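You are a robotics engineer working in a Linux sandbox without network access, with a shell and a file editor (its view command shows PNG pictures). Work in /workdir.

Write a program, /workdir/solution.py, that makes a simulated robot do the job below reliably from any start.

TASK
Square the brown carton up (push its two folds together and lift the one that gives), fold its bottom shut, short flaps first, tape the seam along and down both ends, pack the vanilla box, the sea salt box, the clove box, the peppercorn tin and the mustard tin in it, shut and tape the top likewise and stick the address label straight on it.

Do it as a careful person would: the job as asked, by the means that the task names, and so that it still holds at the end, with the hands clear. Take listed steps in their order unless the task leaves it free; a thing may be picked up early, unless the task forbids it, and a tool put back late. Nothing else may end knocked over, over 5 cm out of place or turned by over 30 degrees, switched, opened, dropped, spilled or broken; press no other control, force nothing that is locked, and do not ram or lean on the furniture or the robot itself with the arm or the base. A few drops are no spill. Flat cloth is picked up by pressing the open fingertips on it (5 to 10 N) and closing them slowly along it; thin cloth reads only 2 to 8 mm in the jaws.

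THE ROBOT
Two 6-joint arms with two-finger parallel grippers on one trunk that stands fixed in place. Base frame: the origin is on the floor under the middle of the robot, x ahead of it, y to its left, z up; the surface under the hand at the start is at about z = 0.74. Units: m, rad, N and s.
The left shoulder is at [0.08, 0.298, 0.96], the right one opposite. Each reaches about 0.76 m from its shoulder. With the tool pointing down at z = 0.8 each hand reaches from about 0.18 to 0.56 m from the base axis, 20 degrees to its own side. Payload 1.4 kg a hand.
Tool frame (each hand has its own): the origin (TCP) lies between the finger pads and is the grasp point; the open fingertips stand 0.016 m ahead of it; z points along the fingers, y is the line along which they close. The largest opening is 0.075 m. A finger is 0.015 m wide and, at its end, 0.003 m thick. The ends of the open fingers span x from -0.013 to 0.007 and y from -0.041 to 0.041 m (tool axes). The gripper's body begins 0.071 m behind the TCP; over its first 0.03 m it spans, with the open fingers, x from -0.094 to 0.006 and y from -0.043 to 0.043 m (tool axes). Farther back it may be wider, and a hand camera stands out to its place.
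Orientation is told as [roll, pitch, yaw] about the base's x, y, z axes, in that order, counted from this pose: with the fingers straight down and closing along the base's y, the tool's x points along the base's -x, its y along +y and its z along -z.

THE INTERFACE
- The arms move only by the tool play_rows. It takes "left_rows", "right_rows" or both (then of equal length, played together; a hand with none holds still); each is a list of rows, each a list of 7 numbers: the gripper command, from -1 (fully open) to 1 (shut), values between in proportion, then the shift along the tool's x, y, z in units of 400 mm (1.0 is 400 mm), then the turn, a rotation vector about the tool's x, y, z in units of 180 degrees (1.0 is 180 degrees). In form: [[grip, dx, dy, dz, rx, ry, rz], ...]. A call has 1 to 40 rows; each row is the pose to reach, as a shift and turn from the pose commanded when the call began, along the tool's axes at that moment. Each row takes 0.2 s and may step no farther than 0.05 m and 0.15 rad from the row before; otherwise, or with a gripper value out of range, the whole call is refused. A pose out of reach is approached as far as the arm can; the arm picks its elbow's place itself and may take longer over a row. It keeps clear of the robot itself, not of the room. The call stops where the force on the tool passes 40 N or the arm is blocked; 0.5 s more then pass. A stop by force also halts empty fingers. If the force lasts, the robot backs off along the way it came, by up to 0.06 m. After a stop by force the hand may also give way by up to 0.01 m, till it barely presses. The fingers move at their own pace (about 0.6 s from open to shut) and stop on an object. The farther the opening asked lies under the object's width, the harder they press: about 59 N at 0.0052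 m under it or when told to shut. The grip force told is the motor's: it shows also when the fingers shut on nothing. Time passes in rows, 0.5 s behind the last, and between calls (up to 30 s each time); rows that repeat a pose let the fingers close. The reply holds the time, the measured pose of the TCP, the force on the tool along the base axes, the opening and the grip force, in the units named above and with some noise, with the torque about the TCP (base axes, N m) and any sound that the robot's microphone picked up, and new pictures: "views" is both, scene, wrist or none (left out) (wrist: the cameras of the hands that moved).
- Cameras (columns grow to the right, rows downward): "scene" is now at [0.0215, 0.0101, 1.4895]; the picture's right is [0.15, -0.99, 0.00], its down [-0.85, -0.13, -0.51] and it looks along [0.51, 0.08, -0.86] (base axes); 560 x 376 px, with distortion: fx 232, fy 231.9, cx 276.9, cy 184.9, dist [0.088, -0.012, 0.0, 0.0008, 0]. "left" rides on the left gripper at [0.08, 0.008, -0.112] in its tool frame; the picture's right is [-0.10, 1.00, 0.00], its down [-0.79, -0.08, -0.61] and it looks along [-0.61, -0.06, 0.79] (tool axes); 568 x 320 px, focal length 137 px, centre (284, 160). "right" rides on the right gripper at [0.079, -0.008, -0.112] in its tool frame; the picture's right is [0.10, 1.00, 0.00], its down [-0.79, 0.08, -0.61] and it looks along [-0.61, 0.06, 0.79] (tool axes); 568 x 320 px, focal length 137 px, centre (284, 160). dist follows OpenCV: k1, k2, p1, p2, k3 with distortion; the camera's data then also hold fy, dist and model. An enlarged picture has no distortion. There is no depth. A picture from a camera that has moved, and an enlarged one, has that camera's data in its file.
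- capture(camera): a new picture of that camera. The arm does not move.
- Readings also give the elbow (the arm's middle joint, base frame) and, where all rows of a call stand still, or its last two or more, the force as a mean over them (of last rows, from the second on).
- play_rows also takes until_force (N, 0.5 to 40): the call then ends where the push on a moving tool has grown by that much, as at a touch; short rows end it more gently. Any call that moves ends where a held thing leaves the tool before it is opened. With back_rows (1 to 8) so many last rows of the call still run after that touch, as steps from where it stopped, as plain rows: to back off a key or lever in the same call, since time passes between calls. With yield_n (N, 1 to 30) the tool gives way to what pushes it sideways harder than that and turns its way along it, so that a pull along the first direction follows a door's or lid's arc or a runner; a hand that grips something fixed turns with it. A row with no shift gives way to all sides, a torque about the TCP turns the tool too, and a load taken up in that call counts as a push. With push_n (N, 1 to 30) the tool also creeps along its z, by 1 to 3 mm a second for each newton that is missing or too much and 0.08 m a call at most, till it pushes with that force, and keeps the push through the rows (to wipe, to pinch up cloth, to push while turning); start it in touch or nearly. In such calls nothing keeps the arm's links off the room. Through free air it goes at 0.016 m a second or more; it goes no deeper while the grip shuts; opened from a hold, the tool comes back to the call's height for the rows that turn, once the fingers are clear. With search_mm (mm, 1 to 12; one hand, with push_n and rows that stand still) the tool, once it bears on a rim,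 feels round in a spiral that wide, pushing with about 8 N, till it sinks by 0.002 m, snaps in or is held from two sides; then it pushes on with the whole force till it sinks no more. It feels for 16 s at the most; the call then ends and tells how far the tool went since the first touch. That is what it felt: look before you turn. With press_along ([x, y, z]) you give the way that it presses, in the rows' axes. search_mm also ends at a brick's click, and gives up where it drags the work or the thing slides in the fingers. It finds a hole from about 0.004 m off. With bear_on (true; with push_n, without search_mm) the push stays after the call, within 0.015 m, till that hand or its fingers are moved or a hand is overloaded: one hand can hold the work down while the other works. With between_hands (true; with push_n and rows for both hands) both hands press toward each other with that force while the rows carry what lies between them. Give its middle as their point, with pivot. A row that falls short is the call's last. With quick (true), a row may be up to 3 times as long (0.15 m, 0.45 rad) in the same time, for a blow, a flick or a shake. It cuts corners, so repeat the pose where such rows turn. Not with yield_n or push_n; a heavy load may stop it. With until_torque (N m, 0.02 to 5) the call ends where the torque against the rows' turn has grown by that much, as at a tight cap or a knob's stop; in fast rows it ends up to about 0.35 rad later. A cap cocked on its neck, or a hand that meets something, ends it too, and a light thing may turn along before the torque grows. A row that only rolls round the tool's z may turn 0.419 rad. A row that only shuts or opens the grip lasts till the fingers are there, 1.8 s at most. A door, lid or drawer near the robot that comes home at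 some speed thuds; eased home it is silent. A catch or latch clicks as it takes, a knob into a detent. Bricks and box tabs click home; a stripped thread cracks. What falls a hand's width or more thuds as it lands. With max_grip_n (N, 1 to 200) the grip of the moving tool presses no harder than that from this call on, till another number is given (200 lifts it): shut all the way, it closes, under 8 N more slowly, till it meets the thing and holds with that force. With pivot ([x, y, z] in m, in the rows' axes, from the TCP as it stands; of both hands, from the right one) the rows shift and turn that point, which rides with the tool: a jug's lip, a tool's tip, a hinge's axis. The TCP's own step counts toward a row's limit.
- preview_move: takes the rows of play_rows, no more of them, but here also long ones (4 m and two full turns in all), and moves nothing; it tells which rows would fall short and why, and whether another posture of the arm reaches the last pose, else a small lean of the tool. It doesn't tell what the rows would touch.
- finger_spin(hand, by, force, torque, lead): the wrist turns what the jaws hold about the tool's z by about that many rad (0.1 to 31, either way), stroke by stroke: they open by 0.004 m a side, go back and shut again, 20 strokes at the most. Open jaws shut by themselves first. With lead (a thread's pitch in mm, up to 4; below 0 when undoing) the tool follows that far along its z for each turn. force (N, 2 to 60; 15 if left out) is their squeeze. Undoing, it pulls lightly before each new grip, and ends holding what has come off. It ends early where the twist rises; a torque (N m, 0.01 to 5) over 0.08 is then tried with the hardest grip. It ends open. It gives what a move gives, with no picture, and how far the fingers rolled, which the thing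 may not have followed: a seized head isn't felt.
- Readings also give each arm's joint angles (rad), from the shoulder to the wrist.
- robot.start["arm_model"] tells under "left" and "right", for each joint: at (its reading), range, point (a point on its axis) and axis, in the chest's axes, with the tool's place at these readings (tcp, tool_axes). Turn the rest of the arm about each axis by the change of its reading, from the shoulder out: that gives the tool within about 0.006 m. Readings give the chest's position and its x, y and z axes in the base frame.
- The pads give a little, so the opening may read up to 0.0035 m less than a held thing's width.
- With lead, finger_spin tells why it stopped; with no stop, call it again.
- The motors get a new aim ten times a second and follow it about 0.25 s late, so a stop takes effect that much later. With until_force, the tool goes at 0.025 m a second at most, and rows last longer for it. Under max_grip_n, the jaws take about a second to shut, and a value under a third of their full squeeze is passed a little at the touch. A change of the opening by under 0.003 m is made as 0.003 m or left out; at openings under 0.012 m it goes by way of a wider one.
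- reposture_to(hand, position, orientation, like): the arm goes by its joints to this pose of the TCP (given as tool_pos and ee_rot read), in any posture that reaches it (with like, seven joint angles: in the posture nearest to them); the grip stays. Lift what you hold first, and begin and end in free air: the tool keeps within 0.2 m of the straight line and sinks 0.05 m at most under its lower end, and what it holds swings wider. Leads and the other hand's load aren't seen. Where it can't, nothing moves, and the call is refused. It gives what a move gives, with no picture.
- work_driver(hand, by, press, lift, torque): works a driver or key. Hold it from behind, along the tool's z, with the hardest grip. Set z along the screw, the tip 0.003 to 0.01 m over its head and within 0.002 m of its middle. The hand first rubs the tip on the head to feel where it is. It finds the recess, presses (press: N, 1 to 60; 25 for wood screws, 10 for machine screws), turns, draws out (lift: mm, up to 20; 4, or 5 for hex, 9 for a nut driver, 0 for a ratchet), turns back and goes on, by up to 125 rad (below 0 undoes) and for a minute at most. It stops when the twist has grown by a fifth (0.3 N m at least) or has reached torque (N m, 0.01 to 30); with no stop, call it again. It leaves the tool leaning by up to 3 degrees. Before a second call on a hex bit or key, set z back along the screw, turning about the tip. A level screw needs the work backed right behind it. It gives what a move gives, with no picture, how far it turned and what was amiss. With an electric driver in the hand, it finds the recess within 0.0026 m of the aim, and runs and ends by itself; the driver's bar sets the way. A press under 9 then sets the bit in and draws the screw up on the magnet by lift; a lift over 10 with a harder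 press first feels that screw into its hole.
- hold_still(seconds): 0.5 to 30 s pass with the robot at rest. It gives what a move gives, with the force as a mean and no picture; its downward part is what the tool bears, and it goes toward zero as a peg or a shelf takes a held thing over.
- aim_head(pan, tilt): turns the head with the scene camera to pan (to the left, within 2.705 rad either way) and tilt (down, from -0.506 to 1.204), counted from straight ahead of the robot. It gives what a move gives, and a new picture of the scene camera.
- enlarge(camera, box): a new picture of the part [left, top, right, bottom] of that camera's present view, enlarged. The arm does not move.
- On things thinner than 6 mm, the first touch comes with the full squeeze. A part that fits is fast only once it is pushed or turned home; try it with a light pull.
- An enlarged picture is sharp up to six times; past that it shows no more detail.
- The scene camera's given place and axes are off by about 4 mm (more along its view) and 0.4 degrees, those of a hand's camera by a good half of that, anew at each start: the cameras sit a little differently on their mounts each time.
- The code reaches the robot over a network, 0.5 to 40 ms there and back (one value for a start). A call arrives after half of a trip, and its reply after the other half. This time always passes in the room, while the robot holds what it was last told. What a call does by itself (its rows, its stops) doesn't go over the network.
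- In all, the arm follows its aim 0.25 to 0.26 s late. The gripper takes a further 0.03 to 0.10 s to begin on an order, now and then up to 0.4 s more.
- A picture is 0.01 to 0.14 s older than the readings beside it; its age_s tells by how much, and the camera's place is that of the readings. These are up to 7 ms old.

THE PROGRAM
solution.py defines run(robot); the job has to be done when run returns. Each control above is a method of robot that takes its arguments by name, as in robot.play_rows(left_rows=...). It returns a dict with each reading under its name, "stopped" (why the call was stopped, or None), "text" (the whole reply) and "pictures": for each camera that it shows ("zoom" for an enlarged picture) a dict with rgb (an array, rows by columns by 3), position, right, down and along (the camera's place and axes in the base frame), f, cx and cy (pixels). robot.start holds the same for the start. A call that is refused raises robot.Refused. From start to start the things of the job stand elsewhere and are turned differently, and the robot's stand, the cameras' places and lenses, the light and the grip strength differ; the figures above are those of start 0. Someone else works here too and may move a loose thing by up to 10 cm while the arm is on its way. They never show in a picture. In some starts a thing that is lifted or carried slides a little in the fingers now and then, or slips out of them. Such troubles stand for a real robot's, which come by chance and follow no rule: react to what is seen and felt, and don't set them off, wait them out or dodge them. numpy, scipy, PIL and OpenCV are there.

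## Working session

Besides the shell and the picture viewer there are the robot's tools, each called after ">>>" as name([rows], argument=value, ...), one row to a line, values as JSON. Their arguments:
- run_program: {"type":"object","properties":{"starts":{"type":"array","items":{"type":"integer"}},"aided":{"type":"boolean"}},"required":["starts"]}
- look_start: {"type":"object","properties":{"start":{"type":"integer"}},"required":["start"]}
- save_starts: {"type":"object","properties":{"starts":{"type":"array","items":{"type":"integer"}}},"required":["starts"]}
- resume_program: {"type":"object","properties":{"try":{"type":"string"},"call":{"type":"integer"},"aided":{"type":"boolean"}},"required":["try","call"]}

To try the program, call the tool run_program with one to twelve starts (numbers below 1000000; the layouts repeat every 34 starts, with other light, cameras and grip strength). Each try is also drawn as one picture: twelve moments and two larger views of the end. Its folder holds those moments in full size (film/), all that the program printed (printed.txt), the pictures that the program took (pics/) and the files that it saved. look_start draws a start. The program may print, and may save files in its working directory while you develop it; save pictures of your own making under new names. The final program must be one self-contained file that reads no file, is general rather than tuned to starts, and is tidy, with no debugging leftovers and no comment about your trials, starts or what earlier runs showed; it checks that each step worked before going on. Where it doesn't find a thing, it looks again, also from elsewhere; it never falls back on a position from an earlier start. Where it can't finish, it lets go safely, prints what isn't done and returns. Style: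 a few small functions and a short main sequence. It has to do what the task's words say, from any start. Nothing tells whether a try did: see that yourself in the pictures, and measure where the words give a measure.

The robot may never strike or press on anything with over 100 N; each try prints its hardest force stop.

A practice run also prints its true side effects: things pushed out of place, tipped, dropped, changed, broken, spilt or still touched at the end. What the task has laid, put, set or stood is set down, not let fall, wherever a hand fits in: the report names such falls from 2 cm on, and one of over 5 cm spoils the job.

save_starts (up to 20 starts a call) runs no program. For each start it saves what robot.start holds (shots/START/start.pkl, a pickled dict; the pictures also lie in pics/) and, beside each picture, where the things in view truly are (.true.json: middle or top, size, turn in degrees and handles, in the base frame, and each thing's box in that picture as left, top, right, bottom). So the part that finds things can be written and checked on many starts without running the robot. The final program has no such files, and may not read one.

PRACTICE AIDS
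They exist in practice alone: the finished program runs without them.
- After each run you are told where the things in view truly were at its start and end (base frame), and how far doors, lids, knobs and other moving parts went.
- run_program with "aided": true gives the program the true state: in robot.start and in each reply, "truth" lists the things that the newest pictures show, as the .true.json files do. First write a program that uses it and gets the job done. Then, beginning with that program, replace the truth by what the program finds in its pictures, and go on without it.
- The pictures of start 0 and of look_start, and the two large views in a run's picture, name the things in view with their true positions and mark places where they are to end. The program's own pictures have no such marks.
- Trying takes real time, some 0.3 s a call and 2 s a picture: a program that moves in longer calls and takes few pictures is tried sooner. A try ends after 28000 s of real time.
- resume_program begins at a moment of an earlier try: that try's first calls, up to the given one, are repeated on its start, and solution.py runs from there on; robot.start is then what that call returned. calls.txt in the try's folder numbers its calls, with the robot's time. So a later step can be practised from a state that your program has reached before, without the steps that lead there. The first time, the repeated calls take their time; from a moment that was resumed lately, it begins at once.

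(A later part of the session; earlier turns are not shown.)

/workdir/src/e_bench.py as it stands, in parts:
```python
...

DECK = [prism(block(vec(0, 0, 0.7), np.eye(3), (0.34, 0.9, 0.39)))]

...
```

View /workdir/pics/a.png

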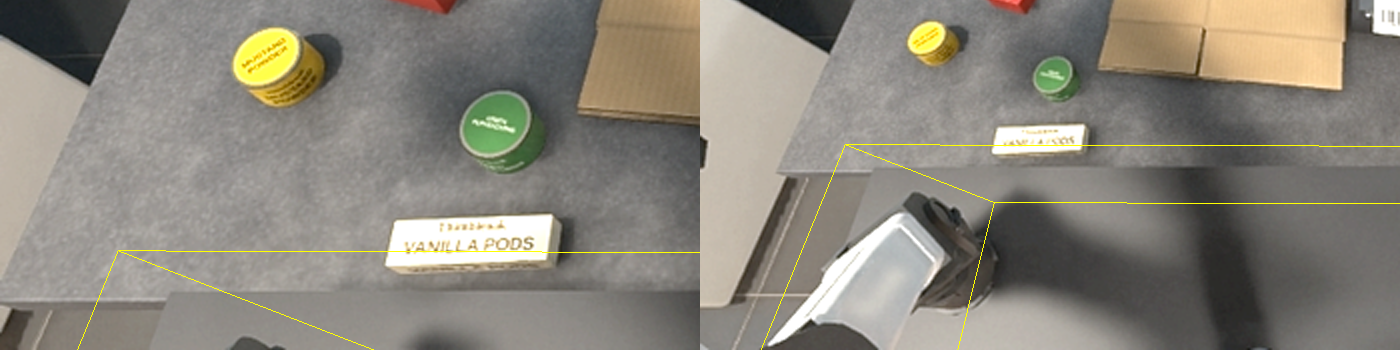

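```bash
cd /workdir && sed -i 's/(0.34, 0.9, 0.39)/(0.33, 0.9, 0.39)/' src/e_bench.py && cat src/i_flaps.py && awk '/shut_top/,0' runs/067_start159/log.txt | grep -v "heard: rip\|let_go\| end " | cut -c1-215 | head -120
```

```text
# ---------------------------------------------------------------- the flaps

FAR, LEFT, NEAR, RIGHT = range(4)


def short_wall(hand):
    return LEFT if hand.sign > 0 else RIGHT


def flap_angle(carton, wall, point):
    """How far a high flap is bent in if a point lies on its outer face."""
    hinge, inward = carton.flap(wall, 0, 0.003, 0)
    return wrap(np.arctan2((point - hinge) @ inward, (point - hinge)[2]) / DEG - 60) + 60


def spread_flaps(bench, walls, depth, seconds):
    """Bend two opposite flaps outward, one with each hand."""
    carton, routes, F = bench.carton, {}, bench.carton.frame()[1]
    for hand, wall in zip(bench.hands, walls):
        hand.tip, short = vec(0, 0, 0.016), wall == short_wall(hand)
        axes, aside = (F @ attitude(0, 25), 0) if short else (F @ attitude(-90 * hand.sign, 45), 0.028 * hand.sign * F @ Y)
        inside = carton.flap(wall, carton.high[wall], -0.028)[0] + aside
        points = [way(inside + 0.035 * Z, axes), way(inside, axes)]
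        for angle in np.linspace(carton.high[wall], -depth, 9):
            place, inward = carton.flap(wall, angle, -0.006)
            points.append(way(place + aside, axes, push=inward * np.clip(angle / 15, -3, 0)))
        freedom = (range(-30, 31, 15), (-10, 0, 10), carton.place[1]) if short else ((-10, 0, 10), (0, 4))
        routes[hand] = suited(hand, points, SHUT, fixtures(bench), *freedom)
    bench.approach({hand: dict(route[0], opening=SHUT) for hand, route in routes.items()})
    bench.move({hand: route[1:] for hand, route in routes.items()}, 0.06)
    bench.wait(seconds)
    bench.move({hand: [way(point['p'], push=np.zeros(3)) for point in route[:2:-1] + route[:1]] for hand, route in routes.items()}, 0.1)
    carton.high[list(walls)] = 4 - 0.58 * depth


def spread_short_flaps(bench):
    """Bend the short flaps outward, to let the hand in."""
    steer(bench, bench.site)
    spread_flaps(bench, (LEFT, RIGHT), 62, 10)
    if bench.see_carton(flaps=12).high[[LEFT, RIGHT]].max() > -15:
        raise Failed('the short flaps did not stay spread')


def short_flap_route(bench, hand, depth):
    """Waypoints on which a hand folds its short flap: one in front of it, then twenty to the depth."""
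    carton, wall, points = bench.carton, short_wall(hand), []
    hand.tip, first = vec(0, 0, 0.016), min(carton.high[wall], 70)
    for angle, off in [(first, 0.025), *[(angle, 0.004) for angle in np.linspace(first, depth, 20)]]:
        place, inward = carton.flap(wall, angle, off, 0.058)
        lean = np.interp(angle, [-30, 10, 90, 130, 150], [58, 45, 40, 32, 27])
        points.append(way(place, carton.frame()[1] @ attitude(-90 * hand.sign, lean), push=inward * np.clip(angle / 35, 0, 3.5)))
    return suited(hand, points, 0.03, fixtures(bench), (-10, 0, 10), (0, 5))


def fold_short_flaps(bench, depth, seconds):
    """Bend both short flaps well past level and hold them there, so that they spring back to about level.
    If they catch on the ends of the long flaps, bend those outward."""
    carton = bench.carton
    if carton.braced():
        steer(bench, bench.site)
    else:
        roll_over(bench, True)
    routes = {hand: short_flap_route(bench, hand, depth) for hand in bench.hands}
    bent = lambda: vec(*(flap_angle(carton, short_wall(hand), hand.pose()[0]) for hand in routes))
    bench.approach({hand: dict(route[0], opening=0.03) for hand, route in routes.items()})
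    bench.move({hand: route[1:13] for hand, route in routes.items()}, 0.08)
    if bent().min() < 22:
        carton.high[[LEFT, RIGHT]] += 0.6 * np.maximum(bent() - carton.high[[LEFT, RIGHT]] - 15, 0)
        bench.move({hand: [way(point['p'], point['R'], push=np.zeros(3)) for point in route[6::-2]] for hand, route in routes.items()}, 0.1)
        bench.see_carton(flaps=15)
        spread_flaps(bench, (FAR, NEAR), 24, 3)
        raise Failed('the short flaps caught on the long ones')
    bench.move({hand: route[13:-2] for hand, route in routes.items()}, 0.08)
    bench.track({hand: route[-2:] + route[-1:] for hand, route in routes.items()}, 3.0)
    reached = bent().min()
    bench.wait(seconds)
    bench.move({hand: [way(point['p'], point['R'], push=np.zeros(3)) for point in route[:8:-2]] + [way(carton.at(0, 0.07 * hand.sign, 0.15))]
                for hand, route in routes.items()}, 0.1)
    carton.high[[LEFT, RIGHT]] = 0.63 * reached - 4
    if reached < depth - 20:
        raise Failed('the short flaps did not go in')


def see_long_flaps(bench):
    """Look how far the long flaps are bent in, whatever was last done to them."""
    _, left, _, right = bench.carton.high
    doubts = [vec(far, left, near, right) for far, near in ((0, 0), (15, 0), (15, 15), (54, 0), (54, 25), (54, 54))]
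    return bench.see_carton(flaps=8, doubts=doubts).high[[FAR, NEAR]]


def long_flap_route(bench, hand):
    """Waypoints on which a hand folds its long flap: one in front of it, then one every 8.5 degrees from 5 to 90.
    It pushes level while the carton stands on its flaps, and well downward once it stands on its bottom."""
    carton, points, firm = bench.carton, [], bench.carton.low.min() > 60
    hand.tip, wall = FINGERTIP, FAR if hand is bench.left else NEAR
    opening = SHUT if wall == FAR else OPEN
    for i, angle in enumerate([min(carton.high[wall], 0), *np.linspace(5, 90, 11)]):
        off = 0.03 if i == 0 else np.interp(angle, [0, 45, 90], [0.008, 0.004, 0.002]) if wall == FAR else 0.003
        place, inward = carton.flap(wall, angle, off, np.interp(angle, [0, 30, 90], [0.062, 0.064, 0.056]) + firm * (0.003 if wall == FAR else -0.005))
        push = 1.1 * carton.flap(wall, min(angle + 25, 90), 0)[1] if firm else inward * vec(1, 1, min(1, angle / 60))
        if wall == FAR:
            axes = attitude(-87, 59 + firm * np.interp(angle, [50, 90], [13, 0]))
        else:
            axes = carton.frame()[1] @ attitude(0, np.interp(angle, [10, 55], [48, 60]))
        points.append(way(place, axes, push=np.clip(angle / 4, 0, 5) * push, opening=opening))
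    return suited(hand, points, opening, fixtures(bench), range(-12, 13, 6) if wall == FAR else [0], range(-10, 11, 5))


def pressed_shut(bench, hand, force):
    """Press a long flap down, and feel that it lies level."""
    bench.move({hand: way(push=-force * Z)})
    if hand.pose()[0][2] > bench.carton.at(0, 0, HEIGHT / 2 + 0.016)[2] or hand.lag() > 0.03:
        raise Failed('a long flap did not close')
    bench.carton.high[FAR if hand is bench.left else NEAR] = 54


def fold_together(bench, routes):
    """Fold both long flaps at once, which does not push the carton sideways."""
    bench.approach({hand: route[0] for hand, route in routes.items()})
    bench.track({hand: route[1:] for hand, route in routes.items()}, give_up=0.03)
    bench.move({hand: way(push=-6.5 * Z) for hand in routes})


def cover_short_flaps(bench, routes):
    """Fold the far flap halfway while the open right hand keeps the short flaps down, and follow the carton if it slides.
    That hand goes down nearly upright to pass the near flap's edge, and then leans back from the left one."""
    (left, right), carton = bench.hands, bench.carton
    F, far = carton.frame()[1], routes[left]
    over = lambda z, lean, force=0, x=-0.032: way(carton.at(x, 0, 0.05 + z), F @ attitude(0, lean), push=-force * Z)
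    plug = suited(right, [over(0.06, 14), over(0.018, 14), over(-0.012, 14, 5), over(-0.012, 14, 5), over(-0.012, 27, 5),
                          over(0.02, 27), over(0.04, 27), over(0.1, 27, x=-0.05)], OPEN, fixtures(bench), [0], (0, 3, 6))
    bench.approach({right: dict(plug[0], opening=OPEN), left: far[0]})
    bench.move({right: plug[1]}, 0.06)
    bench.track({right: plug[2:5]}, 6.0, np.diag([0, 0, 1.0]))
    if right.pose()[0][2] > plug[4]['p'][2] + 0.011:
        raise Failed('the short flaps do not go down')
    bench.track({left: far[1:8]}, 6.0, np.diag([1.0, 1, 0]), 0.03)
    for _ in range(3):
        if left.pose()[0][2] > far[7]['p'][2] + 0.001:
            carton.place = carton.place - 0.008 * F @ X
            for point in plug + far + routes[right]:
                point['p'] = point['p'] - 0.008 * F @ X
            bench.move({left: way(far[7]['p'], push=left.push - F @ X), right: way(plug[4]['p'])})
    bench.move({left: way(left.pose()[0], push=F @ vec(-2.5, 0, -5))})
    bench.move({right: plug[5:] + [way(carton.at(-0.11, 0, 0.16), routes[right][0]['R']), routes[right][0]]}, 0.09)
    bench.settle(right)


def fold_in_turn(bench, routes):
    """Fold the far flap, and then the near one while the left hand holds the carton down."""
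    (left, right), covered = bench.hands, bench.carton.high[FAR] > 40
    if covered:
        bench.approach({hand: route[0] for hand, route in routes.items()})
    else:
        cover_short_flaps(bench, routes)
    bench.track({left: routes[left][1 if covered else 8:]}, give_up=0.03)
    pressed_shut(bench, left, 11)
    bench.track({right: routes[right][1:]}, give_up=0.03)


def fold_long_flaps(bench):
    """Fold both long flaps over the short ones, and hold them till their creases have set."""
    carton = steer(bench, bench.slant)
    routes = {hand: long_flap_route(bench, hand) for hand in bench.hands[::-1]}
    try:
        (fold_in_turn if carton.low.min() > 60 else fold_together)(bench, routes)
        for hand in routes:
            pressed_shut(bench, hand, 6.5)
        bench.wait(30)
    finally:
        bench.move({hand: [way(hand.pose()[0], push=np.zeros(3))] + [way(point['p']) for point in route[-2:5:-2] if point['p'][2] > hand.pose()[0][2]]
                    + [way(carton.at(0.07 * hand.sign, 0, 0.15))] for hand, route in routes.items()}, 0.1)
        angles = see_long_flaps(bench)
    if angles.min() < 35:
        raise Failed('the long flaps sprang open')


def shut_flaps(bench, depth, seconds):
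    """Fold the short flaps, unless the long ones already stand over them, and then the long ones."""
    if bench.carton.high[[FAR, NEAR]].max() < 10:
        fold_short_flaps(bench, depth, seconds)
    fold_long_flaps(bench)
#382 967s shut_top
 #382 967s shut_flaps 132 30
  #382 967s fold_short_flaps 132 30
   #382 967s steer [0.425 0.    0.   ]
    #384 970s carton [ 0.418 -0.018  1.449] sh91.8 high [  1. -27.   0. -22.] met0.97  TRUE[ 0.425 -0.016  0.792] y1.6 up+z tilt0 sh91.8 bot ?,?,?,? top 0,-27,0,-21
    #384 970s spin [ 0.425  0.    -0.217] .
    #393 988s carton [ 0.423 -0.004  0.244] sh91.8 high [  1. -21.   0. -16.] met0.97  TRUE[ 0.43  -0.002  0.793] y0.4 up+z tilt0 sh91.8 bot ?,?,?,90 top 0,-21,0,-16
  #403 1036s fold_long_flaps
   #403 1036s steer [ 0.49   0.015 62.   ]
    #406 1042s carton [ 0.423 -0.004  0.165] sh91.8 high [ 1. 75.  0. 75.] met0.90  TRUE[ 0.43  -0.002  0.792] y0.4 up+z tilt0 sh91.8 bot ?,?,?,90 top ?,80,0,80
    #406 1042s spin [ 0.479  0.012 52.   ] .
    #415 1063s carton [ 0.475 -0.005 43.552] sh91.6 high [ 1. 75. -0. 75.] met0.97  TRUE[ 0.481 -0.003  0.792] y43.9 up+z tilt0 sh91.8 bot ?,?,?,? top 0,80,0,80
    #415 1063s spin [ 0.49   0.015 62.   ] .
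    #424 1083s carton [ 0.491  0.016 60.282] sh91.0 high [ 1. 75. -1. 75.] met0.91  TRUE[0.497 0.017 0.792] y60.8 up+z tilt0 sh91.8 bot ?,?,?,? top 2,80,0,80
   #424 1083s fold_in_turn .
    #424 1083s cover_short_flaps .
    #446 1112s FAILED fold_in_turn a long flap did not close
   #450 1120s carton [ 0.476  0.003 59.635] sh90.8 high [ 4. 75.  0. 75.] met0.91  TRUE[0.482 0.003 0.792] y60.3 up+z tilt0 sh91.7 bot ?,?,?,? top 4,79,1,80
   #450 1120s carton [ 0.476  0.003 59.636] sh90.8 high [ 4. 75.  0. 75.] met0.91  TRUE[0.482 0.003 0.792] y60.3 up+z tilt0 sh91.7 bot ?,?,?,? top 4,79,1,80
   #450 1120s carton [ 0.476  0.003 59.621] sh90.8 high [ 4. 75.  0. 75.] met0.90  TRUE[0.482 0.003 0.792] y60.3 up+z tilt0 sh91.7 bot ?,?,?,? top 4,79,1,80
   #450 1120s carton [ 0.476  0.003 59.607] sh90.8 high [ 4. 75.  0. 75.] met0.91  TRUE[0.482 0.003 0.792] y60.3 up+z tilt0 sh91.7 bot ?,?,?,? top 4,79,1,80
   #450 1120s carton [ 0.476  0.003 59.64 ] sh90.9 high [54. 75.  0. 75.] met0.61  TRUE[0.482 0.003 0.792] y60.3 up+z tilt0 sh91.7 bot ?,?,?,? top 4,79,1,80
   #450 1120s carton [ 0.476  0.003 59.623] sh91.0 high [54. 75.  0. 75.] met0.61  TRUE[0.482 0.003 0.792] y60.3 up+z tilt0 sh91.7 bot ?,?,?,? top 4,79,1,80
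   #450 1120s carton [ 0.477  0.002 59.869] sh92.1 high [54. 75. 55. 75.] met0.55  TRUE[0.482 0.003 0.792] y60.3 up+z tilt0 sh91.7 bot ?,?,?,? top 4,79,1,80
   #450 1120s FAILED fold_long_flaps a long flap did not close
  #450 1120s FAILED shut_flaps a long flap did not close
 #450 1120s Trying again: a long flap did not close
 #454 1125s shut_flaps 132 30
  #454 1125s fold_short_flaps 132 30
   #454 1125s steer [0.425 0.    0.   ]
    #455 1125s carton [ 0.476  0.003 59.613] sh90.7 high [ 4. 75.  0. 75.] met0.90  TRUE[0.482 0.003 0.792] y60.3 up+z tilt0 sh91.7 bot ?,?,?,? top 4,79,1,80
    #455 1125s spin [ 0.457  0.002 38.   ] .
    #464 1145s carton [ 0.46   0.001 38.562] sh91.4 high [ 4. 75.  0. 75.] met0.95  TRUE[0.466 0.002 0.792] y39.0 up+z tilt0 sh91.7 bot ?,?,?,? top 4,79,1,80
    #464 1145s spin [ 0.425  0.    -5.784] .
    #473 1165s carton [ 0.413 -0.001 -9.634] sh91.4 high [ 5. 75.  1. 75.] met0.92  TRUE[0.421 0.001 0.792] y-9.5 up+z tilt0 sh91.7 bot ?,?,?,90 top 4,79,1,80
    #473 1165s spin [0.425 0.    1.445] .
    #482 1183s carton [ 0.425  0.002 -2.381] sh91.6 high [ 5. 75.  1. 75.] met0.90  TRUE[0.432 0.004 0.792] y-2.2 up+z tilt0 sh91.7 bot ?,?,?,90 top 4,79,1,80
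  #492 1232s fold_long_flaps
   #492 1232s steer [ 0.49   0.015 62.   ]
    #495 1237s carton [ 0.425  0.002 -2.394] sh91.6 high [ 5. 75.  1. 75.] met0.89  TRUE[0.432 0.004 0.792] y-2.2 up+z tilt0 sh91.6 bot ?,?,?,90 top 4,80,1,80
    #495 1237s spin [ 0.48   0.013 52.   ] .
    #504 1258s carton [ 0.479  0.002 47.734] sh91.3 high [ 5. 75.  0. 75.] met0.93  TRUE[0.486 0.002 0.792] y48.3 up+z tilt0 sh91.6 bot ?,?,?,? top 4,80,1,80
    #504 1258s spin [ 0.49   0.015 62.   ] .
    #513 1278s carton [ 0.492  0.018 60.917] sh90.8 high [ 5. 75. -0. 75.] met0.90  TRUE[0.499 0.018 0.792] y61.5 up+z tilt0 sh91.7 bot ?,?,?,? top 4,80,1,80
   #513 1278s fold_in_turn .
    #513 1278s cover_short_flaps .
    #538 1307s FAILED fold_in_turn a long flap did not close
   #542 1316s carton [ 0.488  0.008 60.478] sh90.4 high [ 6. 75. -2. 75.] met0.16  TRUE[ 0.454 -0.064  0.792] y61.5 up+z tilt0 sh91.6 bot ?,?,90,? top 18,86,1,80
   #542 1316s carton [ 0.488  0.009 60.034] sh90.4 high [ 0. 75. -2. 75.] met0.17  TRUE[ 0.454 -0.064  0.792] y61.5 up+z tilt0 sh91.6 bot ?,?,90,? top 18,86,1,80
   #542 1316s carton [ 0.488  0.009 60.168] sh90.3 high [17. 75. -2. 75.] met0.17  TRUE[ 0.454 -0.064  0.792] y61.5 up+z tilt0 sh91.6 bot ?,?,90,? top 18,86,1,80
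   #542 1316s carton [ 0.488  0.009 60.879] sh90.6 high [17. 75. 16. 75.] met0.16  TRUE[ 0.454 -0.064  0.792] y61.5 up+z tilt0 sh91.6 bot ?,?,90,? top 18,86,1,80
   #542 1316s carton [ 0.489  0.009 59.832] sh90.5 high [54. 75. -2. 75.] met0.14  TRUE[ 0.454 -0.064  0.792] y61.5 up+z tilt0 sh91.6 bot ?,?,90,? top 18,86,1,80
   #542 1316s carton [ 0.489  0.009 60.128] sh90.7 high [54. 75. 27. 75.] met0.14  TRUE[ 0.454 -0.064  0.792] y61.5 up+z tilt0 sh91.6 bot ?,?,90,? top 18,86,1,80
   #542 1316s carton [ 0.489  0.009 59.756] sh90.3 high [54. 75. 53. 75.] met0.15  TRUE[ 0.454 -0.064  0.792] y61.5 up+z tilt0 sh91.6 bot ?,?,90,? top 18,86,1,80
   #545 1321s seek cart [ 0.446 -0.065 61.514]
   #546 1321s carton [ 0.447 -0.064 61.201] sh90.8 high [17. 75.  1. 75.] met0.87  
   #546 1321s carton [ 0.447 -0.064 61.203] sh90.8 high [17. 75.  1. 75.] met0.87  
   #546 1321s carton [ 0.447 -0.064 61.197] sh90.8 high [17. 75.  1. 75.] met0.87  
   #546 1321s carton [ 0.447 -0.064 61.191] sh90.8 high [17. 75.  1. 75.] met0.87  
   #546 1321s carton [ 0.447 -0.064 60.841] sh90.2 high [52. 69.  0. 75.] met0.73  
   #546 1321s carton [ 0.447 -0.064 60.806] sh90.2 high [52. 69.  1. 75.] met0.72  
   #546 1321s carton [ 0.45  -0.065 61.016] sh91.9 high [52. 73. 54. 75.] met0.63  
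   #546 1321s FAILED fold_long_flaps a long flap did not close
  #546 1321s FAILED shut_flaps a long flap did not close
 #546 1321s Trying again: a long flap did not close
 #551 1329s shut_flaps 132 30
  #551 1329s fold_long_flaps
   #551 1329s steer [ 0.49   0.015 62.   ]
    #552 1329s carton [ 0.447 -0.064 61.194] sh90.8 high [17. 75.  1. 75.] met0.88  TRUE[ 0.454 -0.064  0.792] y61.5 up+z tilt0 sh91.6 bot ?,?,90,? top 18,86,1,80
    #552 1329s spin [ 0.49   0.015 62.   ] .
    #561 1348s carton [ 0.492  0.021 62.071] sh90.9 high [17. 75. -0. 75.] met0.91  TRUE[0.499 0.021 0.792] y62.4 up+z tilt0 sh91.6 bot ?,?,?,? top 18,86,1,80
   #561 1348s fold_in_turn .
    #561 1348s cover_short_flaps .
   #601 1424s carton [ 0.495  0.019 62.508] sh91.7 high [54. 80. 54. 74.] met0.97  TRUE[0.501 0.02  0.792] y62.5 up+z tilt0 sh91.7 bot ?,90,?,? top 53,88,53,?
   #601 1424s carton [ 0.496  0.019 62.555] sh92.2 high [26. 81.  0. 75.] met0.88  TRUE[0.501 0.02  0.792] y62.5 up+z tilt0 sh91.7 bot ?,90,?,? top 53,88,53,?
   #601 1424s carton [ 0.496  0.019 62.551] sh92.2 high [26. 81.  0. 75.] met0.88  TRUE[0.501 0.02  0.792] y62.5 up+z tilt0 sh91.7 bot ?,90,?,? top 53,88,53,?
   #601 1424s carton [ 0.496  0.019 62.549] sh92.1 high [26. 81. 15. 75.] met0.90  TRUE[0.501 0.02  0.792] y62.5 up+z tilt0 sh91.7 bot ?,90,?,? top 53,88,53,?
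   #601 1424s carton [ 0.496  0.019 62.544] sh92.1 high [54. 81.  0. 74.] met0.87  TRUE[0.501 0.02  0.792] y62.5 up+z tilt0 sh91.7 bot ?,90,?,? top 53,88,53,?
   #601 1424s carton [ 0.495  0.019 62.459] sh91.3 high [54. 80. 28. 75.] met0.87  TRUE[0.501 0.02  0.792] y62.5 up+z tilt0 sh91.7 bot ?,90,?,? top 53,88,53,?
   #601 1424s carton [ 0.495  0.019 62.508] sh91.7 high [54. 80. 54. 74.] met0.97  TRUE[0.501 0.02  0.792] y62.5 up+z tilt0 sh91.7 bot ?,90,?,? top 53,88,53,?
#601 1424s tape_carton
 #601 1424s tape_seam
  #601 1424s carry_gun tape gun [ 0.44 -0.54 50.  ]
  #602 1424s carton [ 0.496  0.019 62.52 ] sh92.0 high [54. 81. 55. 74.] met0.97  TRUE[0.501 0.02  0.792] y62.5 up+z tilt0 sh91.7 bot ?,90,?,? top 53,88,53,?
  #602 1424s carton [ 0.496  0.019 62.56 ] sh92.3 high [26. 82.  0. 74.] met0.88  TRUE[0.501 0.02  0.792] y62.5 up+z tilt0 sh91.7 bot ?,90,?,? top 53,88,53,?
  #602 1424s carton [ 0.496  0.019 62.557] sh92.3 high [26. 82.  0. 74.] met0.88  TRUE[0.501 0.02  0.792] y62.5 up+z tilt0 sh91.7 bot ?,90,?,? top 53,88,53,?
  #602 1424s carton [ 0.496  0.019 62.555] sh92.2 high [26. 82. 15. 74.] met0.90  TRUE[0.501 0.02  0.792] y62.5 up+z tilt0 sh91.7 bot ?,90,?,? top 53,88,53,?
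  #602 1424s carton [ 0.496  0.019 62.545] sh92.3 high [54. 82.  0. 73.] met0.87  TRUE[0.501 0.02  0.792] y62.5 up+z tilt0 sh91.7 bot ?,90,?,? top 53,88,53,?
  #602 1424s carton [ 0.496  0.019 62.538] sh92.2 high [54. 82. 26. 74.] met0.92  TRUE[0.501 0.02  0.792] y62.5 up+z tilt0 sh91.7 bot ?,90,?,? top 53,88,53,?
  #602 1424s carton [ 0.496  0.019 62.52 ] sh92.0 high [54. 81. 55. 74.] met0.97  TRUE[0.501 0.02  0.792] y62.5 up+z tilt0 sh91.7 bot ?,90,?,? top 53,88,53,?
  #602 1424s steer [ 0.49   0.015 62.   ]
   #603 1424s carton [ 0.496  0.019 62.523] sh92.0 high [54. 82. 56. 74.] met0.97  TRUE[0.501 0.02  0.792] y62.5 up+z tilt0 sh91.7 bot ?,90,?,? top 53,88,53,?
  #603 1424s hold_flaps 0 0.06 . 0.05 12
  #606 1432s start_strip tape gun
   #606 1432s carry_gun tape gun [ 0.44 -0.54 50.  ]
   #606 1432s take_gun . 0.12
    #609 1438s sight True tape(-8,-2,-0) met0.80
    #612 1442s see_hold True [-3.93   0.757  2.751] [ 0. -0.  0.]
   #617 1453s see_hold True [-5.813  2.085  2.745] [0.    1.196 0.   ]
   #630 1473s FAILED start_strip the tape did not stick
  #630 1473s Trying again: the tape did not stick
   #631 1476s STOP stopped in row 6 (right hand): the arm was blocked; the commanded pose is now the measured one
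  #631 1476s Trying again: stopped in row 6 (right hand): the arm was blocked; the commanded pose is now the measured one
  #632 1478s start_strip tape gun
   #633 1480s heard: snap
   #635 1482s see_hold True [-6.778  2.156  2.715] [ 0.     2.112 -0.   ]
   #640 1493s heard: snap, rip
   #642 1497s REACH right hand out of reach, approached as far as the arm can: row 10 (row 10: the arm would meet the other arm; short by 0.
   #642 1497s FAILED start_strip a hand is out of reach
  #642 1497s Trying again: a hand is out of reach
  #643 1499s start_strip tape gun
   #644 1506s heard: snap
   #646 1507s see_hold True [-6.329  1.345  2.664] [0. 2. 0.]
   #649 1513s STOP stopped in row 13 (right hand): the arm was blocked; the commanded pose is now the measured one
   #651 1516s STOP stopped in row 7 (left hand): the arm was blocked (hand on something outside); the commanded pose is now the measured one
   #651 1516s FAILED start_strip stopped in row 7 (left hand): the arm was blocked (hand on something outside); the commanded pose is now the measured one
  #651 1516s Trying again: stopped in row 7 (left hand): the arm was blocked (hand on something outside); the commanded pose is now the measured one
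  #652 1517s start_strip tape gun
   #655 1523s see_hold True [-6.591  1.307  2.628] [0.    1.545 0.   ]
   #659 1530s REACH left hand out of reach, approached as far as the arm can: row 5 (row 5: the arm would meet the other arm; short by 0.005
```

```bash
cd /workdir && awk -F'[# ]' '($2>=425&&$2<=448)||($2>=514&&$2<=539)' runs/067_start159/moves.txt | sed 's/ w[0-9]*//g; s/up+z //; s/sh[0-9.]* bot [^ ]* //; s/ rows//' | cut -c1-190
```

```text
#425 1088s 21 L[0.328 0.304 1.04 ] e[ 0 -4 14] R[ 0.482 -0.002  0.898] e[ 6 10 -4] F[2 0 2] F[-6 -4 -1] TRUE[0.497 0.017 0.792] y60.8 tilt0 top 2,80,0,80
#426 1091s 13 L[0.543 0.108 0.909] e[0 0 1] R[ 0.481 -0.002  0.9  ] e[ 6 10 -2] F[-8 -1  1] F[-4 -4 -1] TRUE[0.497 0.017 0.792] y60.8 tilt0 top 2,80,0,80
#427 1092s 2 L[0.544 0.106 0.909] e[ 0 -1  1] R[ 0.472 -0.017  0.9  ] e[-3 -5 -2] F[1 0 0] F[8 6 3] TRUE[0.497 0.017 0.792] y60.8 tilt0 top 2,80,0,80
#428 1093s 4 L[0.543 0.106 0.909] e[ 0 -1  1] R[ 0.469 -0.022  0.854] e[ -6 -10  -6] F[1 0 1] F[6 5 0] TRUE[0.497 0.017 0.792] y60.8 tilt0 top 2,80,0,81
#429 1094s 2 L[0.543 0.106 0.909] e[ 0 -1  1] R[ 0.467 -0.023  0.82 ] e[ -9 -11 -11] F[1 0 0] F[4 4 3] TRUE[0.497 0.017 0.792] y60.8 tilt0 top 2,111,0,102
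#430 1095s 1 L[0.543 0.106 0.909] e[ 0 -1  1] R[ 0.466 -0.023  0.82 ] e[ -9 -11 -10] F[1 1 1] F[-4 -2  1] TRUE[0.497 0.017 0.792] y60.8 tilt0 top 2,110,0,102
#431 1096s 2 L[0.543 0.106 0.909] e[ 0 -1  1] R[ 0.462 -0.027  0.824] e[-13 -16  -7] F[1 2 0] F[5 3 1] TRUE[0.495 0.012 0.798] y60.3 tilt4 top 2,111,-8,98
#432 1097s 2 L[0.523 0.078 0.903] e[-6 -5 -6] R[ 0.462 -0.028  0.824] e[-13 -16  -7] F[ 5  2 -1] F[3 2 2] TRUE[0.495 0.012 0.798] y60.3 tilt5 top 2,111,-8,98
#433 1098s 1 L[0.522 0.074 0.9  ] e[-2  1 -8] R[ 0.462 -0.028  0.824] e[-13 -16  -7] F[-2  1  0] F[3 4 2] TRUE[0.495 0.012 0.798] y60.3 tilt5 top 4,111,-8,98
#434 1098s 1 L[0.519 0.068 0.897] e[  1   4 -10] R[ 0.462 -0.028  0.824] e[-13 -16  -7] F[0 2 2] F[4 3 2] TRUE[0.495 0.011 0.798] y60.2 tilt5 top 9,111,-7,98
#435 1099s 1 L[0.521 0.062 0.895] e[ 7  6 -8] R[ 0.46  -0.029  0.823] e[-15 -17  -7] F[2 3 2] F[6 2 2] TRUE[0.494 0.006 0.798] y58.3 tilt4 top 10,111,-6,95
#436 1100s 1 L[0.513 0.054 0.885] e[  3   6 -12] R[ 0.455 -0.032  0.821] e[-20 -21  -9] F[3 3 2] F[2 2 2] TRUE[ 0.485 -0.008  0.793] y59.4 tilt0 top 11,112,-2,90
#437 1101s 1 L[0.512 0.05  0.882] e[ 6  8 -8] R[ 0.455 -0.033  0.821] e[-20 -21  -9] F[2 6 4] F[4 3 1] TRUE[ 0.485 -0.008  0.792] y59.3 tilt0 top 15,111,-2,90
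#438 1102s 1 L[0.51  0.044 0.881] e[ 7  7 -1] R[ 0.455 -0.034  0.821] e[-20 -22  -9] F[3 6 5] F[-1  1  1] TRUE[ 0.484 -0.012  0.792] y58.6 tilt0 top 17,112,-2,88
#439 1102s 1 L[0.515 0.049 0.875] e[ 5  5 -6] R[ 0.455 -0.033  0.821] e[-20 -22  -9] F[2 2 4] F[1 0 0] TRUE[ 0.483 -0.012  0.792] y58.6 tilt0 top 13,112,-2,88
#440 1106s 15 L[0.509 0.049 0.868] e[ -1   5 -13] R[ 0.416 -0.083  0.891] e[-23  -8  -8] F[0 2 2] F[ 0 -1  2] TRUE[ 0.478 -0.02   0.792] y60.6 tilt0 top 6,81,3,80
#441 1107s 2 L[0.509 0.049 0.867] e[ -1   5 -13] R[ 0.421 -0.082  0.886] e[-18  -7 -14] F[1 2 3] F[-6 -5  1] TRUE[ 0.478 -0.02   0.792] y60.6 tilt0 top 6,81,6,80
#442 1108s 2 L[0.51  0.051 0.854] e[  9  17 -18] R[ 0.421 -0.083  0.886] e[-18  -7 -14] F[2 2 2] F[-5 -4  0] TRUE[ 0.478 -0.02   0.793] y60.6 tilt0 top 6,80,6,80
#443 1109s 2 L[0.509 0.048 0.855] e[10 17 -9] R[ 0.421 -0.083  0.886] e[-18  -7 -14] F[-2  8  2] F[-6 -5  1] TRUE[ 0.478 -0.021  0.792] y60.4 tilt0 top 6,80,6,80
#444 1109s 1 L[0.51  0.045 0.854] e[11 15  0] R[ 0.421 -0.084  0.885] e[-18  -8 -14] F[-1 11  4] F[-5 -4  2] TRUE[ 0.479 -0.023  0.793] y59.8 tilt0 top 7,80,6,80
#445 1110s 1 L[0.511 0.043 0.853] e[12 13  8] R[ 0.421 -0.085  0.885] e[-17  -9 -14] F[-3 12  6] F[-6 -4  2] TRUE[ 0.479 -0.024  0.792] y59.6 tilt0 top 7,80,6,80
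#446 1112s 4 L[0.496 0.06  0.8  ] e[ -2  30 -45] R[ 0.421 -0.085  0.885] e[-17 -10 -15] F[4 2 1] F[-5 -5  1] TRUE[ 0.479 -0.025  0.792] y59.7 tilt0 top 6,80,6,80
#447 1115s 14 L[0.526 0.076 0.939] e[ 0 -1 -3] R[ 0.441 -0.058  0.918] e[-16 -13 -24] F[-4  0 -2] F[-3 -3 -1] TRUE[0.482 0.003 0.792] y60.1 tilt0 top 4,79,5,80
#448 1118s 12 L[0.322 0.306 1.052] e[ 2 -4 12] R[ 0.442 -0.057  0.92 ] e[-14 -12 -23] F[2 0 2] F[-2 -3 -2] TRUE[0.482 0.003 0.792] y60.1 tilt0 top 4,79,6,80
#514 1282s 14 L[0.329 0.308 1.039] e[ 1  0 13] R[0.485 0.01  0.873] e[  8  21 -30] F[0 0 1] F[0 0 2] TRUE[0.499 0.018 0.792] y61.4 tilt0 top 4,80,1,80
#515 1285s 13 L[0.544 0.111 0.909] e[0 1 1] R[0.484 0.011 0.873] e[  8  21 -30] F[-7 -2 -1] F[1 1 1] TRUE[0.499 0.018 0.792] y61.4 tilt0 top 4,80,1,80
#516 1286s 2 L[0.543 0.109 0.906] e[ 0 -1 -2] R[ 0.476 -0.011  0.899] e[-1 -1 -3] F[-2  0  0] F[-2  0 -2] TRUE[0.499 0.018 0.792] y61.4 tilt0 top 4,80,1,80
#517 1287s 4 L[0.543 0.109 0.906] e[ 0 -1 -2] R[ 0.478 -0.015  0.856] e[ 1 -5 -4] F[2 0 0] F[-1 -1 -2] TRUE[0.499 0.018 0.792] y61.4 tilt0 top 4,80,1,80
#518 1288s 2 L[0.543 0.109 0.906] e[ 0 -1 -2] R[ 0.478 -0.018  0.828] e[ 1 -8 -2] F[1 1 0] F[1 2 3] TRUE[0.499 0.018 0.792] y61.4 tilt0 top 4,101,1,101
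#519 1289s 1 L[0.543 0.109 0.906] e[ 0 -1 -2] R[ 0.478 -0.018  0.828] e[ 1 -8 -2] F[2 1 0] F[-2  0  3] TRUE[0.499 0.018 0.792] y61.4 tilt0 top 4,101,1,101
#520 1290s 2 L[0.543 0.109 0.906] e[ 0 -1 -2] R[ 0.475 -0.022  0.825] e[ -1 -12  -5] F[ 1  0 -1] F[6 4 2] TRUE[0.497 0.015 0.796] y61.3 tilt3 top 4,106,-7,105
#521 1291s 2 L[0.523 0.08  0.904] e[-6 -5 -4] R[ 0.475 -0.022  0.825] e[ -1 -12  -5] F[5 2 0] F[4 4 2] TRUE[0.497 0.015 0.797] y61.4 tilt3 top 5,106,-7,105
#522 1291s 1 L[0.521 0.076 0.902] e[-3  0 -6] R[ 0.475 -0.023  0.825] e[ -1 -12  -5] F[5 3 0] F[4 5 3] TRUE[0.497 0.015 0.797] y61.4 tilt3 top 8,106,-7,105
#523 1292s 1 L[0.52  0.07  0.899] e[ 1  4 -8] R[ 0.475 -0.023  0.825] e[ -2 -13  -5] F[1 2 0] F[5 3 2] TRUE[0.497 0.014 0.796] y61.0 tilt3 top 12,106,-7,105
#524 1293s 1 L[0.518 0.063 0.892] e[  3   5 -11] R[ 0.473 -0.026  0.824] e[ -4 -16  -6] F[4 3 3] F[3 3 2] TRUE[0.492 0.003 0.792] y60.5 tilt0 top 13,106,-4,105
#525 1294s 1 L[0.517 0.059 0.891] e[ 6  9 -6] R[ 0.473 -0.026  0.824] e[ -4 -16  -6] F[4 6 4] F[4 2 3] TRUE[0.492 0.002 0.793] y60.4 tilt0 top 16,106,-4,105
#526 1294s 1 L[0.515 0.049 0.889] e[ 9  5 -1] R[ 0.47  -0.03   0.823] e[ -6 -19  -8] F[4 5 5] F[4 2 2] TRUE[ 0.49  -0.006  0.793] y58.3 tilt0 top 17,107,-1,106
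#527 1295s 1 L[0.511 0.042 0.885] e[7 3 4] R[ 0.47  -0.03   0.823] e[ -6 -20  -8] F[4 6 8] F[5 3 2] TRUE[ 0.49  -0.007  0.792] y58.3 tilt0 top 27,107,-1,106
#528 1296s 1 L[0.502 0.029 0.884] e[ 2 -3  2] R[ 0.464 -0.038  0.821] e[ -8 -21 -10] F[6 5 5] F[4 3 2] TRUE[ 0.484 -0.016  0.793] y58.6 tilt0 top 32,109,-1,108
#529 1297s 1 L[0.492 0.019 0.883] e[-4 -6  2] R[ 0.458 -0.048  0.821] e[-11 -23 -10] F[6 4 5] F[3 2 2] TRUE[ 0.475 -0.026  0.792] y59.7 tilt0 top 33,109,-1,108
#530 1297s 1 L[0.482 0.008 0.882] e[-10 -10   1] R[ 0.452 -0.056  0.82 ] e[-13 -25 -10] F[4 4 6] F[4 2 1] TRUE[ 0.467 -0.037  0.792] y61.3 tilt0 top 36,109,-1,108
#531 1298s 2 L[0.483 0.009 0.882] e[1 1 0] R[ 0.452 -0.056  0.82 ] e[-13 -25 -10] F[4 4 5] F[1 1 1] TRUE[ 0.467 -0.037  0.792] y61.5 tilt0 top 36,109,-1,108
#532 1302s 15 L[0.483 0.008 0.882] e[1 1 0] R[ 0.426 -0.093  0.918] e[-3  2 18] F[4 2 4] F[0 0 3] TRUE[ 0.467 -0.037  0.792] y61.5 tilt0 top 36,88,-0,83
#533 1303s 2 L[0.483 0.008 0.882] e[1 1 0] R[ 0.432 -0.09   0.912] e[ 3  5 12] F[4 4 4] F[-4 -2  6] TRUE[ 0.467 -0.037  0.792] y61.4 tilt0 top 36,88,2,83
#534 1304s 1 L[0.494 0.018 0.872] e[ 4  4 -1] R[ 0.432 -0.09   0.912] e[ 2  6 12] F[-5  2  7] F[-2 -1  5] TRUE[ 0.467 -0.037  0.792] y61.4 tilt0 top 28,87,1,81
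#535 1304s 1 L[0.497 0.021 0.863] e[ 9  9 -1] R[ 0.432 -0.09   0.912] e[ 2  6 12] F[-1  4  6] F[-4  0  4] TRUE[ 0.467 -0.037  0.792] y61.4 tilt0 top 25,87,1,80
#536 1305s 1 L[0.487 0.005 0.857] e[-1 -5  2] R[ 0.431 -0.094  0.902] e[1 2 2] F[1 3 6] F[0 0 2] TRUE[ 0.456 -0.057  0.792] y61.6 tilt0 top 22,86,1,80
#537 1306s 1 L[0.485 0.009 0.844] e[-4 -2 -1] R[ 0.43  -0.095  0.901] e[1 0 1] F[2 2 4] F[1 0 2] TRUE[ 0.453 -0.061  0.792] y62.6 tilt0 top 20,86,1,80
#538 1307s 2 L[0.457 0.033 0.78 ] e[-31  22 -65] R[ 0.43  -0.095  0.901] e[1 0 1] F[-5  1  1] F[0 0 2] TRUE[ 0.453 -0.062  0.792] y62.6 tilt0 top 18,86,1,80
#539 1310s 15 L[0.514 0.057 0.941] e[ 0 -1 -2] R[ 0.443 -0.065  0.93 ] e[ -3   0 -12] F[-2 -2 -2] F[-3 -2 -1] TRUE[ 0.454 -0.064  0.792] y61.5 tilt0 top 18,86,1,80
```

```bash
cd /workdir && cat src/j_tape.py
```

```text
# ---------------------------------------------------------------- the tape

GUN_MASS, GUN_CENTRE, ROLLER = 0.5, vec(0.02, -0.005, 0.029), vec(0.1415, -0.0505, 0.029)
GUN_SPHERES = np.array([[*vec(0.035, 0.009, 0.029) + rz(a) @ (0.03 * X), 0.028] for a in range(0, 360, 60)] + [[0.1, -0.035, 0.029, 0.028]]
                       + [[0.1415, -0.0505, z, 0.013] for z in (0.013, 0.045)] + [[u, -0.0173, 0.029, 0.016] for u in (-0.14, -0.11, -0.03)])
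TAPING = vec(-0.052, -0.0173, 0.025), attitude(0, 8, 180)
HUB = drum(upright(0.035, 0.009, (0.07, 0.07, 0.0004), 0.0548))


def carrying(lean):
    return vec(-0.07, -0.0173, 0.025), attitude(0, lean)


def hold_gun(hand, hold, point=np.zeros(3), lifted=False):
    """Let a point of the gun be the hand's tip; hold is the tool's place and axes in the gun's frame."""
    place, axes = hold
    hand.tip, hand.centre, hand.mass = (point - place) @ axes, (GUN_CENTRE - place) @ axes, GUN_MASS * lifted
    hand.load = np.column_stack([(GUN_SPHERES[:, :3] - place) @ axes, GUN_SPHERES[:, 3]])[:len(GUN_SPHERES) * lifted]


def rate_gun(bench, hold, places, lift):
    hold_gun(bench.right, hold)
    origins = (places * vec(1, 1, 0) + TABLE * Z)[:, None] + np.outer((0, lift), Z)
    return rate(bench.right, origins, (rz(places[:, 2]) @ hold[1])[:, None], 0.06, bench.boxes(bench.gun, bench.carton, *bench.items))


def choose_gun_rest(bench):
    """Choose where the gun is laid between the grip that fetches it and the one that tapes with it."""
    places = grid(np.arange(0.3, 0.53, 0.02), np.arange(-0.58, -0.27, 0.02), range(40, 101, 10))
    centres = (places * vec(1, 1, 0) + TABLE * Z)[:, None] + GUN_SPHERES[:, :3] @ np.swapaxes(rz(places[:, 2]), 1, 2)
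    room = np.min([distance(centres, box) - GUN_SPHERES[:, 3] for box in bench.label.boxes() + [site_zone(bench)]], (0, 2))
    score = rate_gun(bench, TAPING, places, 0.12) + np.minimum(rate_gun(bench, carrying(26), places, 0.07), 2)
    score += 150 * np.minimum(room - 0.025, 0) + 150 * np.minimum(bench.inside(centres[:, :7]).min(1) - 0.025, 0)
    bench.gun_rest = places[(score - 3 * np.linalg.norm((places - bench.gun.place)[:, :2], axis=1)).argmax()]


def roller(carton, hold, y, z, tilt, along=0.0, up=0.0):
    """A waypoint for the gun's roller, from the middle of the seam, with the gun tilted back and pushing along the seam and up."""
    F = carton.frame()[1]
    return way(carton.at(0, y, 0.054 + z), F @ rx(-tilt) @ ry(90) @ rx(180) @ hold[1], push=F @ vec(0, along, up))


def rolling(bench):
    return lambda *station: roller(bench.carton, bench.held[bench.right], *station)


def choose_slant(bench):
    """Choose where the carton stands for the long flaps and the tape, so that the gun gets down both of its ends."""
    places = bench.site * vec(1, 1, 0) + grid(np.arange(-0.01, 0.08, 0.015), np.arange(-0.045, 0.03, 0.015), range(59, 75, 3))
    stations = (-0.135, -0.05, 3), (-0.135, 0.06, 8), (-0.02, 0.012, 0), (0.102, 0.012, 25), (0.13, 0, 55), (0.1205, -0.052, 55), (0.15, -0.04, 30)
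    hold_gun(bench.right, TAPING, ROLLER, True)
    score = np.zeros(len(places))
    for low in (0.0, 90.0):
        paths = [[roller(bench.carton.but(place=place, standing=True, low=np.full(4, low)), TAPING, *station) for station in stations] for place in places]
        score += rate(bench.right, *(np.array([[point[k] for point in path] for path in paths]) for k in 'pR'), 0.022, bench.boxes(bench.gun, bench.carton, *bench.items))
    hold_gun(bench.right, TAPING)
    score += 100 * np.minimum(bench.inside(places) - 0.125, 0) - (((places - vec(0.465, 0, 65)) / vec(0.07, 0.07, 12)) ** 2).sum(1)
    bench.slant = places[score.argmax()]


def see_hold(bench, *spread):
    """Correct the hold on the gun by how its hub shows to the hand's camera, and tell whether it will do for taping.
    spread is how far the gun may have slid along its axes and pivoted between the fingers."""
    hand, (place, axes) = bench.right, bench.held[bench.right]
    view, (p, R) = bench.glance(hand), forward(hand.base, hand.q)[:2]
    model = lambda n: [(view, [p + (HUB - place - n[:3]) @ ry(n[3]) @ axes @ R.T])]
    numbers, met = match(model, [view.colour(2, 14, 0.3).astype(np.float32)], np.zeros(4), vec(*spread), (0.025, *CLOSING_IN, 0.002))
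    if met[0] > 0.6:
        place, axes = bench.held[hand] = place + numbers[:3], ry(numbers[3]) @ axes
    return met[0] > 0.6 and np.linalg.norm(place - TAPING[0]) < 0.02 and np.linalg.norm(rotvec(axes @ TAPING[1].T)) < 7 * DEG


def take_gun(bench, hold, lift):
    """Grip the gun by its handle and lift it."""
    hand, gun = bench.right, bench.gun
    hold_gun(hand, hold)
    bench.approach({hand: way(gun.at(0, 0, 0.07), gun.frame()[1] @ hold[1], opening=0.06)})
    if not bench.sight(hand, gun):
        raise Failed('the tape gun is not where it was')
    bench.move({hand: [way(gun.at(0, 0, 0.04), gun.frame()[1] @ hold[1]), way(gun.at(0, 0, 0))]}, 0.08)
    if hand.lag() < 0.014:
        bench.move({hand: way(opening=SHUT, rows=5)}, max_grip_n=200)
    if abs(hand.width - 0.021) > 0.005:
        bench.move({hand: [way(opening=0.06, rows=3), way(gun.at(0, 0, 0.07))]}, 0.1)
        raise Failed('the hand did not get the tape gun')
    hold_gun(hand, hold, lifted=True)
    bench.held[hand], bench.gun_home = hold, gun.place if bench.gun_home is None else bench.gun_home
    if hold is TAPING:
        see_hold(bench, 0.005, 0.003, 0.005, 0.01)
    bench.move({hand: way(gun.at(0, 0, lift))}, 0.08)


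def lay_gun(bench, place, lift):
    """Lay the gun down at a place."""
    hand, gun, hold = bench.right, bench.gun, bench.held[bench.right]
    origin, R = gun.frame(place)
    hold_gun(hand, hold, lifted=True)
    bench.travel(hand, way(origin + lift * Z, R @ hold[1]), bench.boxes(gun), 0.12)
    bench.settle(hand)
    bench.move({hand: way(origin + 0.006 * Z)}, 0.08)
    hold_gun(hand, hold)
    gun.place = place
    del bench.held[hand]
    bench.move({hand: [way(origin, rows=3), way(opening=0.06, rows=4), way(origin + 0.08 * Z)]}, 0.1)


def carry_gun(bench, gun, place):
    """Move the gun to another place on the table, and see that it lies there."""
    for _ in range(3):
        if (np.abs(wrap(gun.place - place)) < vec(0.015, 0.015, 8)).all():
            return
        hold = carrying(max(range(10, 51, 8), key=lambda lean: rate_gun(bench, carrying(lean), np.array([gun.place, place]), 0.07).min() - lean / 60))
        take_gun(bench, hold, 0.07)
        lay_gun(bench, place, 0.07)
        if not bench.sight(bench.right, gun):
            raise Failed('the tape gun does not lie where it was put')


def hold_flaps(bench, x, y, axes, opening, force):
    """Press on the long flaps with the left hand."""
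    hand, carton = bench.left, bench.carton
    hand.tip = vec(0, 0, 0.016)
    above, down = suited(hand, [way(carton.at(x, y, z), axes) for z in (0.12 if x == 0 else 0.08, 0.056)], opening, fixtures(bench), (-10, 0, 10), (-5, 0, 5, 10)[:4 if x else 2])
    bench.approach({hand: dict(above, opening=opening)})
    bench.move({hand: [dict(down, push=-0.6 * force * Z * (x == 0)), way(push=-force * Z)]}, 0.05)
    if hand.pose()[0][2] > down['p'][2] + 0.012:
        raise Failed('the long flaps do not stay down')


def lift_off(bench, hand):
    bench.move({hand: [way(hand.pose()[0], push=np.zeros(3)), way(hand.pose()[0] + 0.04 * Z)]}, 0.06)


def bracing(bench, along, force):
    """A waypoint for the left hand where it is, pushing along the seam and down."""
    return way(push=bench.carton.frame()[1] @ vec(0, along, -force))


def round_edge(bench):
    """Press the tape's end to the far end wall, and roll it up that wall and, without leaving the card, over its edge."""
    (left, right), carton, at = bench.hands, bench.carton, rolling(bench)
    along = lambda: (right.pose()[0] - carton.at(0, 0, 0)) @ carton.frame()[1] @ Y
    bench.move({right: [at(-0.137, -0.048, 3), at(-0.1205, -0.048, 3)]}, 0.04)
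    bench.move({right: [at(-0.1205, -0.048, 3, 8.5), way(rows=3), at(-0.1205, -0.03, 3, 8.5), at(-0.1205, -0.012, 3, 4)], left: bracing(bench, -4, 16)}, 0.04)
    carton.place = carton.place + rz(carton.place[2]) @ Y * max(along() + 0.114, 0)
    wall = along()
    for z in np.arange(-0.002, 0.045, 0.006):
        bench.move({right: at(-0.1205, z, 3, 4)}, 0.04)
        if along() > wall + 0.003:
            y = max(along(), -0.09)
            return bench.move({right: [at(y, z + 0.003, 0, 1), at(y, 0.012, 0, 0, -4), way(rows=2)], left: bracing(bench, 0, 12)}, 0.04)
    raise Failed('the roller did not get over the edge')


def start_strip(bench, gun):
    """Lay the tape up the far end wall and along half of the seam; the top also tells how far the gun has slid in the fingers."""
    right, at = bench.right, rolling(bench)
    if right not in bench.held:
        carry_gun(bench, gun, bench.gun_rest)
        take_gun(bench, TAPING, 0.12)
    hold_gun(right, bench.held[right], ROLLER, True)
    bench.travel(right, at(-0.135, 0.06, 8), bench.boxes(gun), 0.12)
    bench.move({right: [at(-0.14, 0.04, 3), way(rows=2)]}, 0.06)
    if not see_hold(bench, 0.01, 0.0005, 0.0005, 10):
        bench.move({right: at(-0.135, 0.07, 8)}, 0.06)
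        lay_gun(bench, bench.gun_rest, 0.12)
        raise Failed('the tape gun has slipped in the fingers')
    hold_gun(right, bench.held[right], ROLLER, True)
    bench.move({right: [at(-0.14, 0.03, 3), way(rows=2)]}, 0.06)
    bench.settle(right)
    round_edge(bench)
    right.tip = right.tip + ((right.pose()[0] - right.pose(right.goal)[0])[2] + 0.001) * X @ bench.held[right][1]
    bench.heard = ''
    bench.move({right: [way(push=-7 * Z), at(-0.02, 0.012, 0, 0, -7)]}, 0.04)
    if 'rip' not in bench.sounds():
        bench.move({right: at(-0.02, 0.06, 0)}, 0.05)
        raise Failed('the tape did not stick')


def finish_strip(bench):
    """Roll the tape along the rest of the seam and down the near end wall, and cut it by tilting the gun."""
    (left, right), at = bench.hands, rolling(bench)
    bench.move({right: [at(0.05, 0.012, 5, 0, -7), at(0.102, 0.012, 25, 0, -7), at(0.105, 0.012, 25), at(0.128, 0.012, 45), at(0.131, -0.02, 55)]}, 0.04)
    if right.lag() > 0.008:
        bench.move({right: at(0.131, -0.02, 55)})
        bench.settle(right)
    bench.move({right: [at(0.1205, -0.02, 55), at(0.1205, -0.02, 55, -8)], left: [way(), bracing(bench, 4.5, 18)]}, 0.03)
    bench.heard = ''
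    bench.move({right: at(0.1205, -0.052, 55, -8, -1.5)}, 0.04)
    for tilt in (45, 38, 30, 22, 14):
        if 'snap' not in bench.sounds():
            bench.move({right: at(0.1205, -0.052, tilt, -8, -1.5)}, 0.03)
    bench.move({right: [way(push=np.zeros(3)), at(0.15, -0.04, 30)], left: bracing(bench, 0, 10)}, 0.04)
    bench.move({right: [at(0.15, 0.05, 20), at(-0.1, 0.08, 10)]}, 0.1)
    if 'snap' not in bench.sounds():
        raise Failed('the tape was not cut')


def taped(bench):
    """Whether the tape's deeper colour shows all along the seam and well down the near end."""
    carton = bench.carton
    view, top = bench.close_up(carton), HEIGHT / 2 + BOARD
    line = [(y, top) for y in np.linspace(-0.09, 0.095, 12)] + [(LENGTH / 2 + BOARD, top - down) for down in (0.018, 0.026, 0.034)]
    depth = cv2.cvtColor(cv2.GaussianBlur(view.rgb, (0, 0), 1.5), cv2.COLOR_RGB2HSV)[..., 1]
    across = view.sample(depth, view.project(np.array([[carton.at(x, y, z) for x in (-0.055, 0.055, -0.008, 0.008)] for y, z in line])))
    return (across[:, 2:].max(1) - across[:, :2].min(1) > 0.13).all()


def tape_seam(bench):
    """Tape the seam between the long flaps, and down both ends."""
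    left = bench.left
    insist(bench, carry_gun, bench.gun, bench.gun_rest)
    see_long_flaps(bench)
    carton = steer(bench, bench.slant)
    hold_flaps(bench, 0, 0.06, carton.frame()[1] @ attitude(-90, 37), 0.05, 12)
    carton.high[:] = 90
    insist(bench, start_strip, bench.gun, keep=True)
    bench.move({left: [way(push=np.zeros(3)), way(carton.at(0, 0.08, 0.084))]}, 0.05)
    hold_flaps(bench, 0.053, 0.03, attitude(-92, 68), 0.02, 14)
    finish_strip(bench)
    lay_gun(bench, bench.gun_rest, 0.12)
    lift_off(bench, left)
    bench.see_carton(flaps=0.01)
    if not taped(bench):
        raise Failed('the tape does not cover the seam')
```

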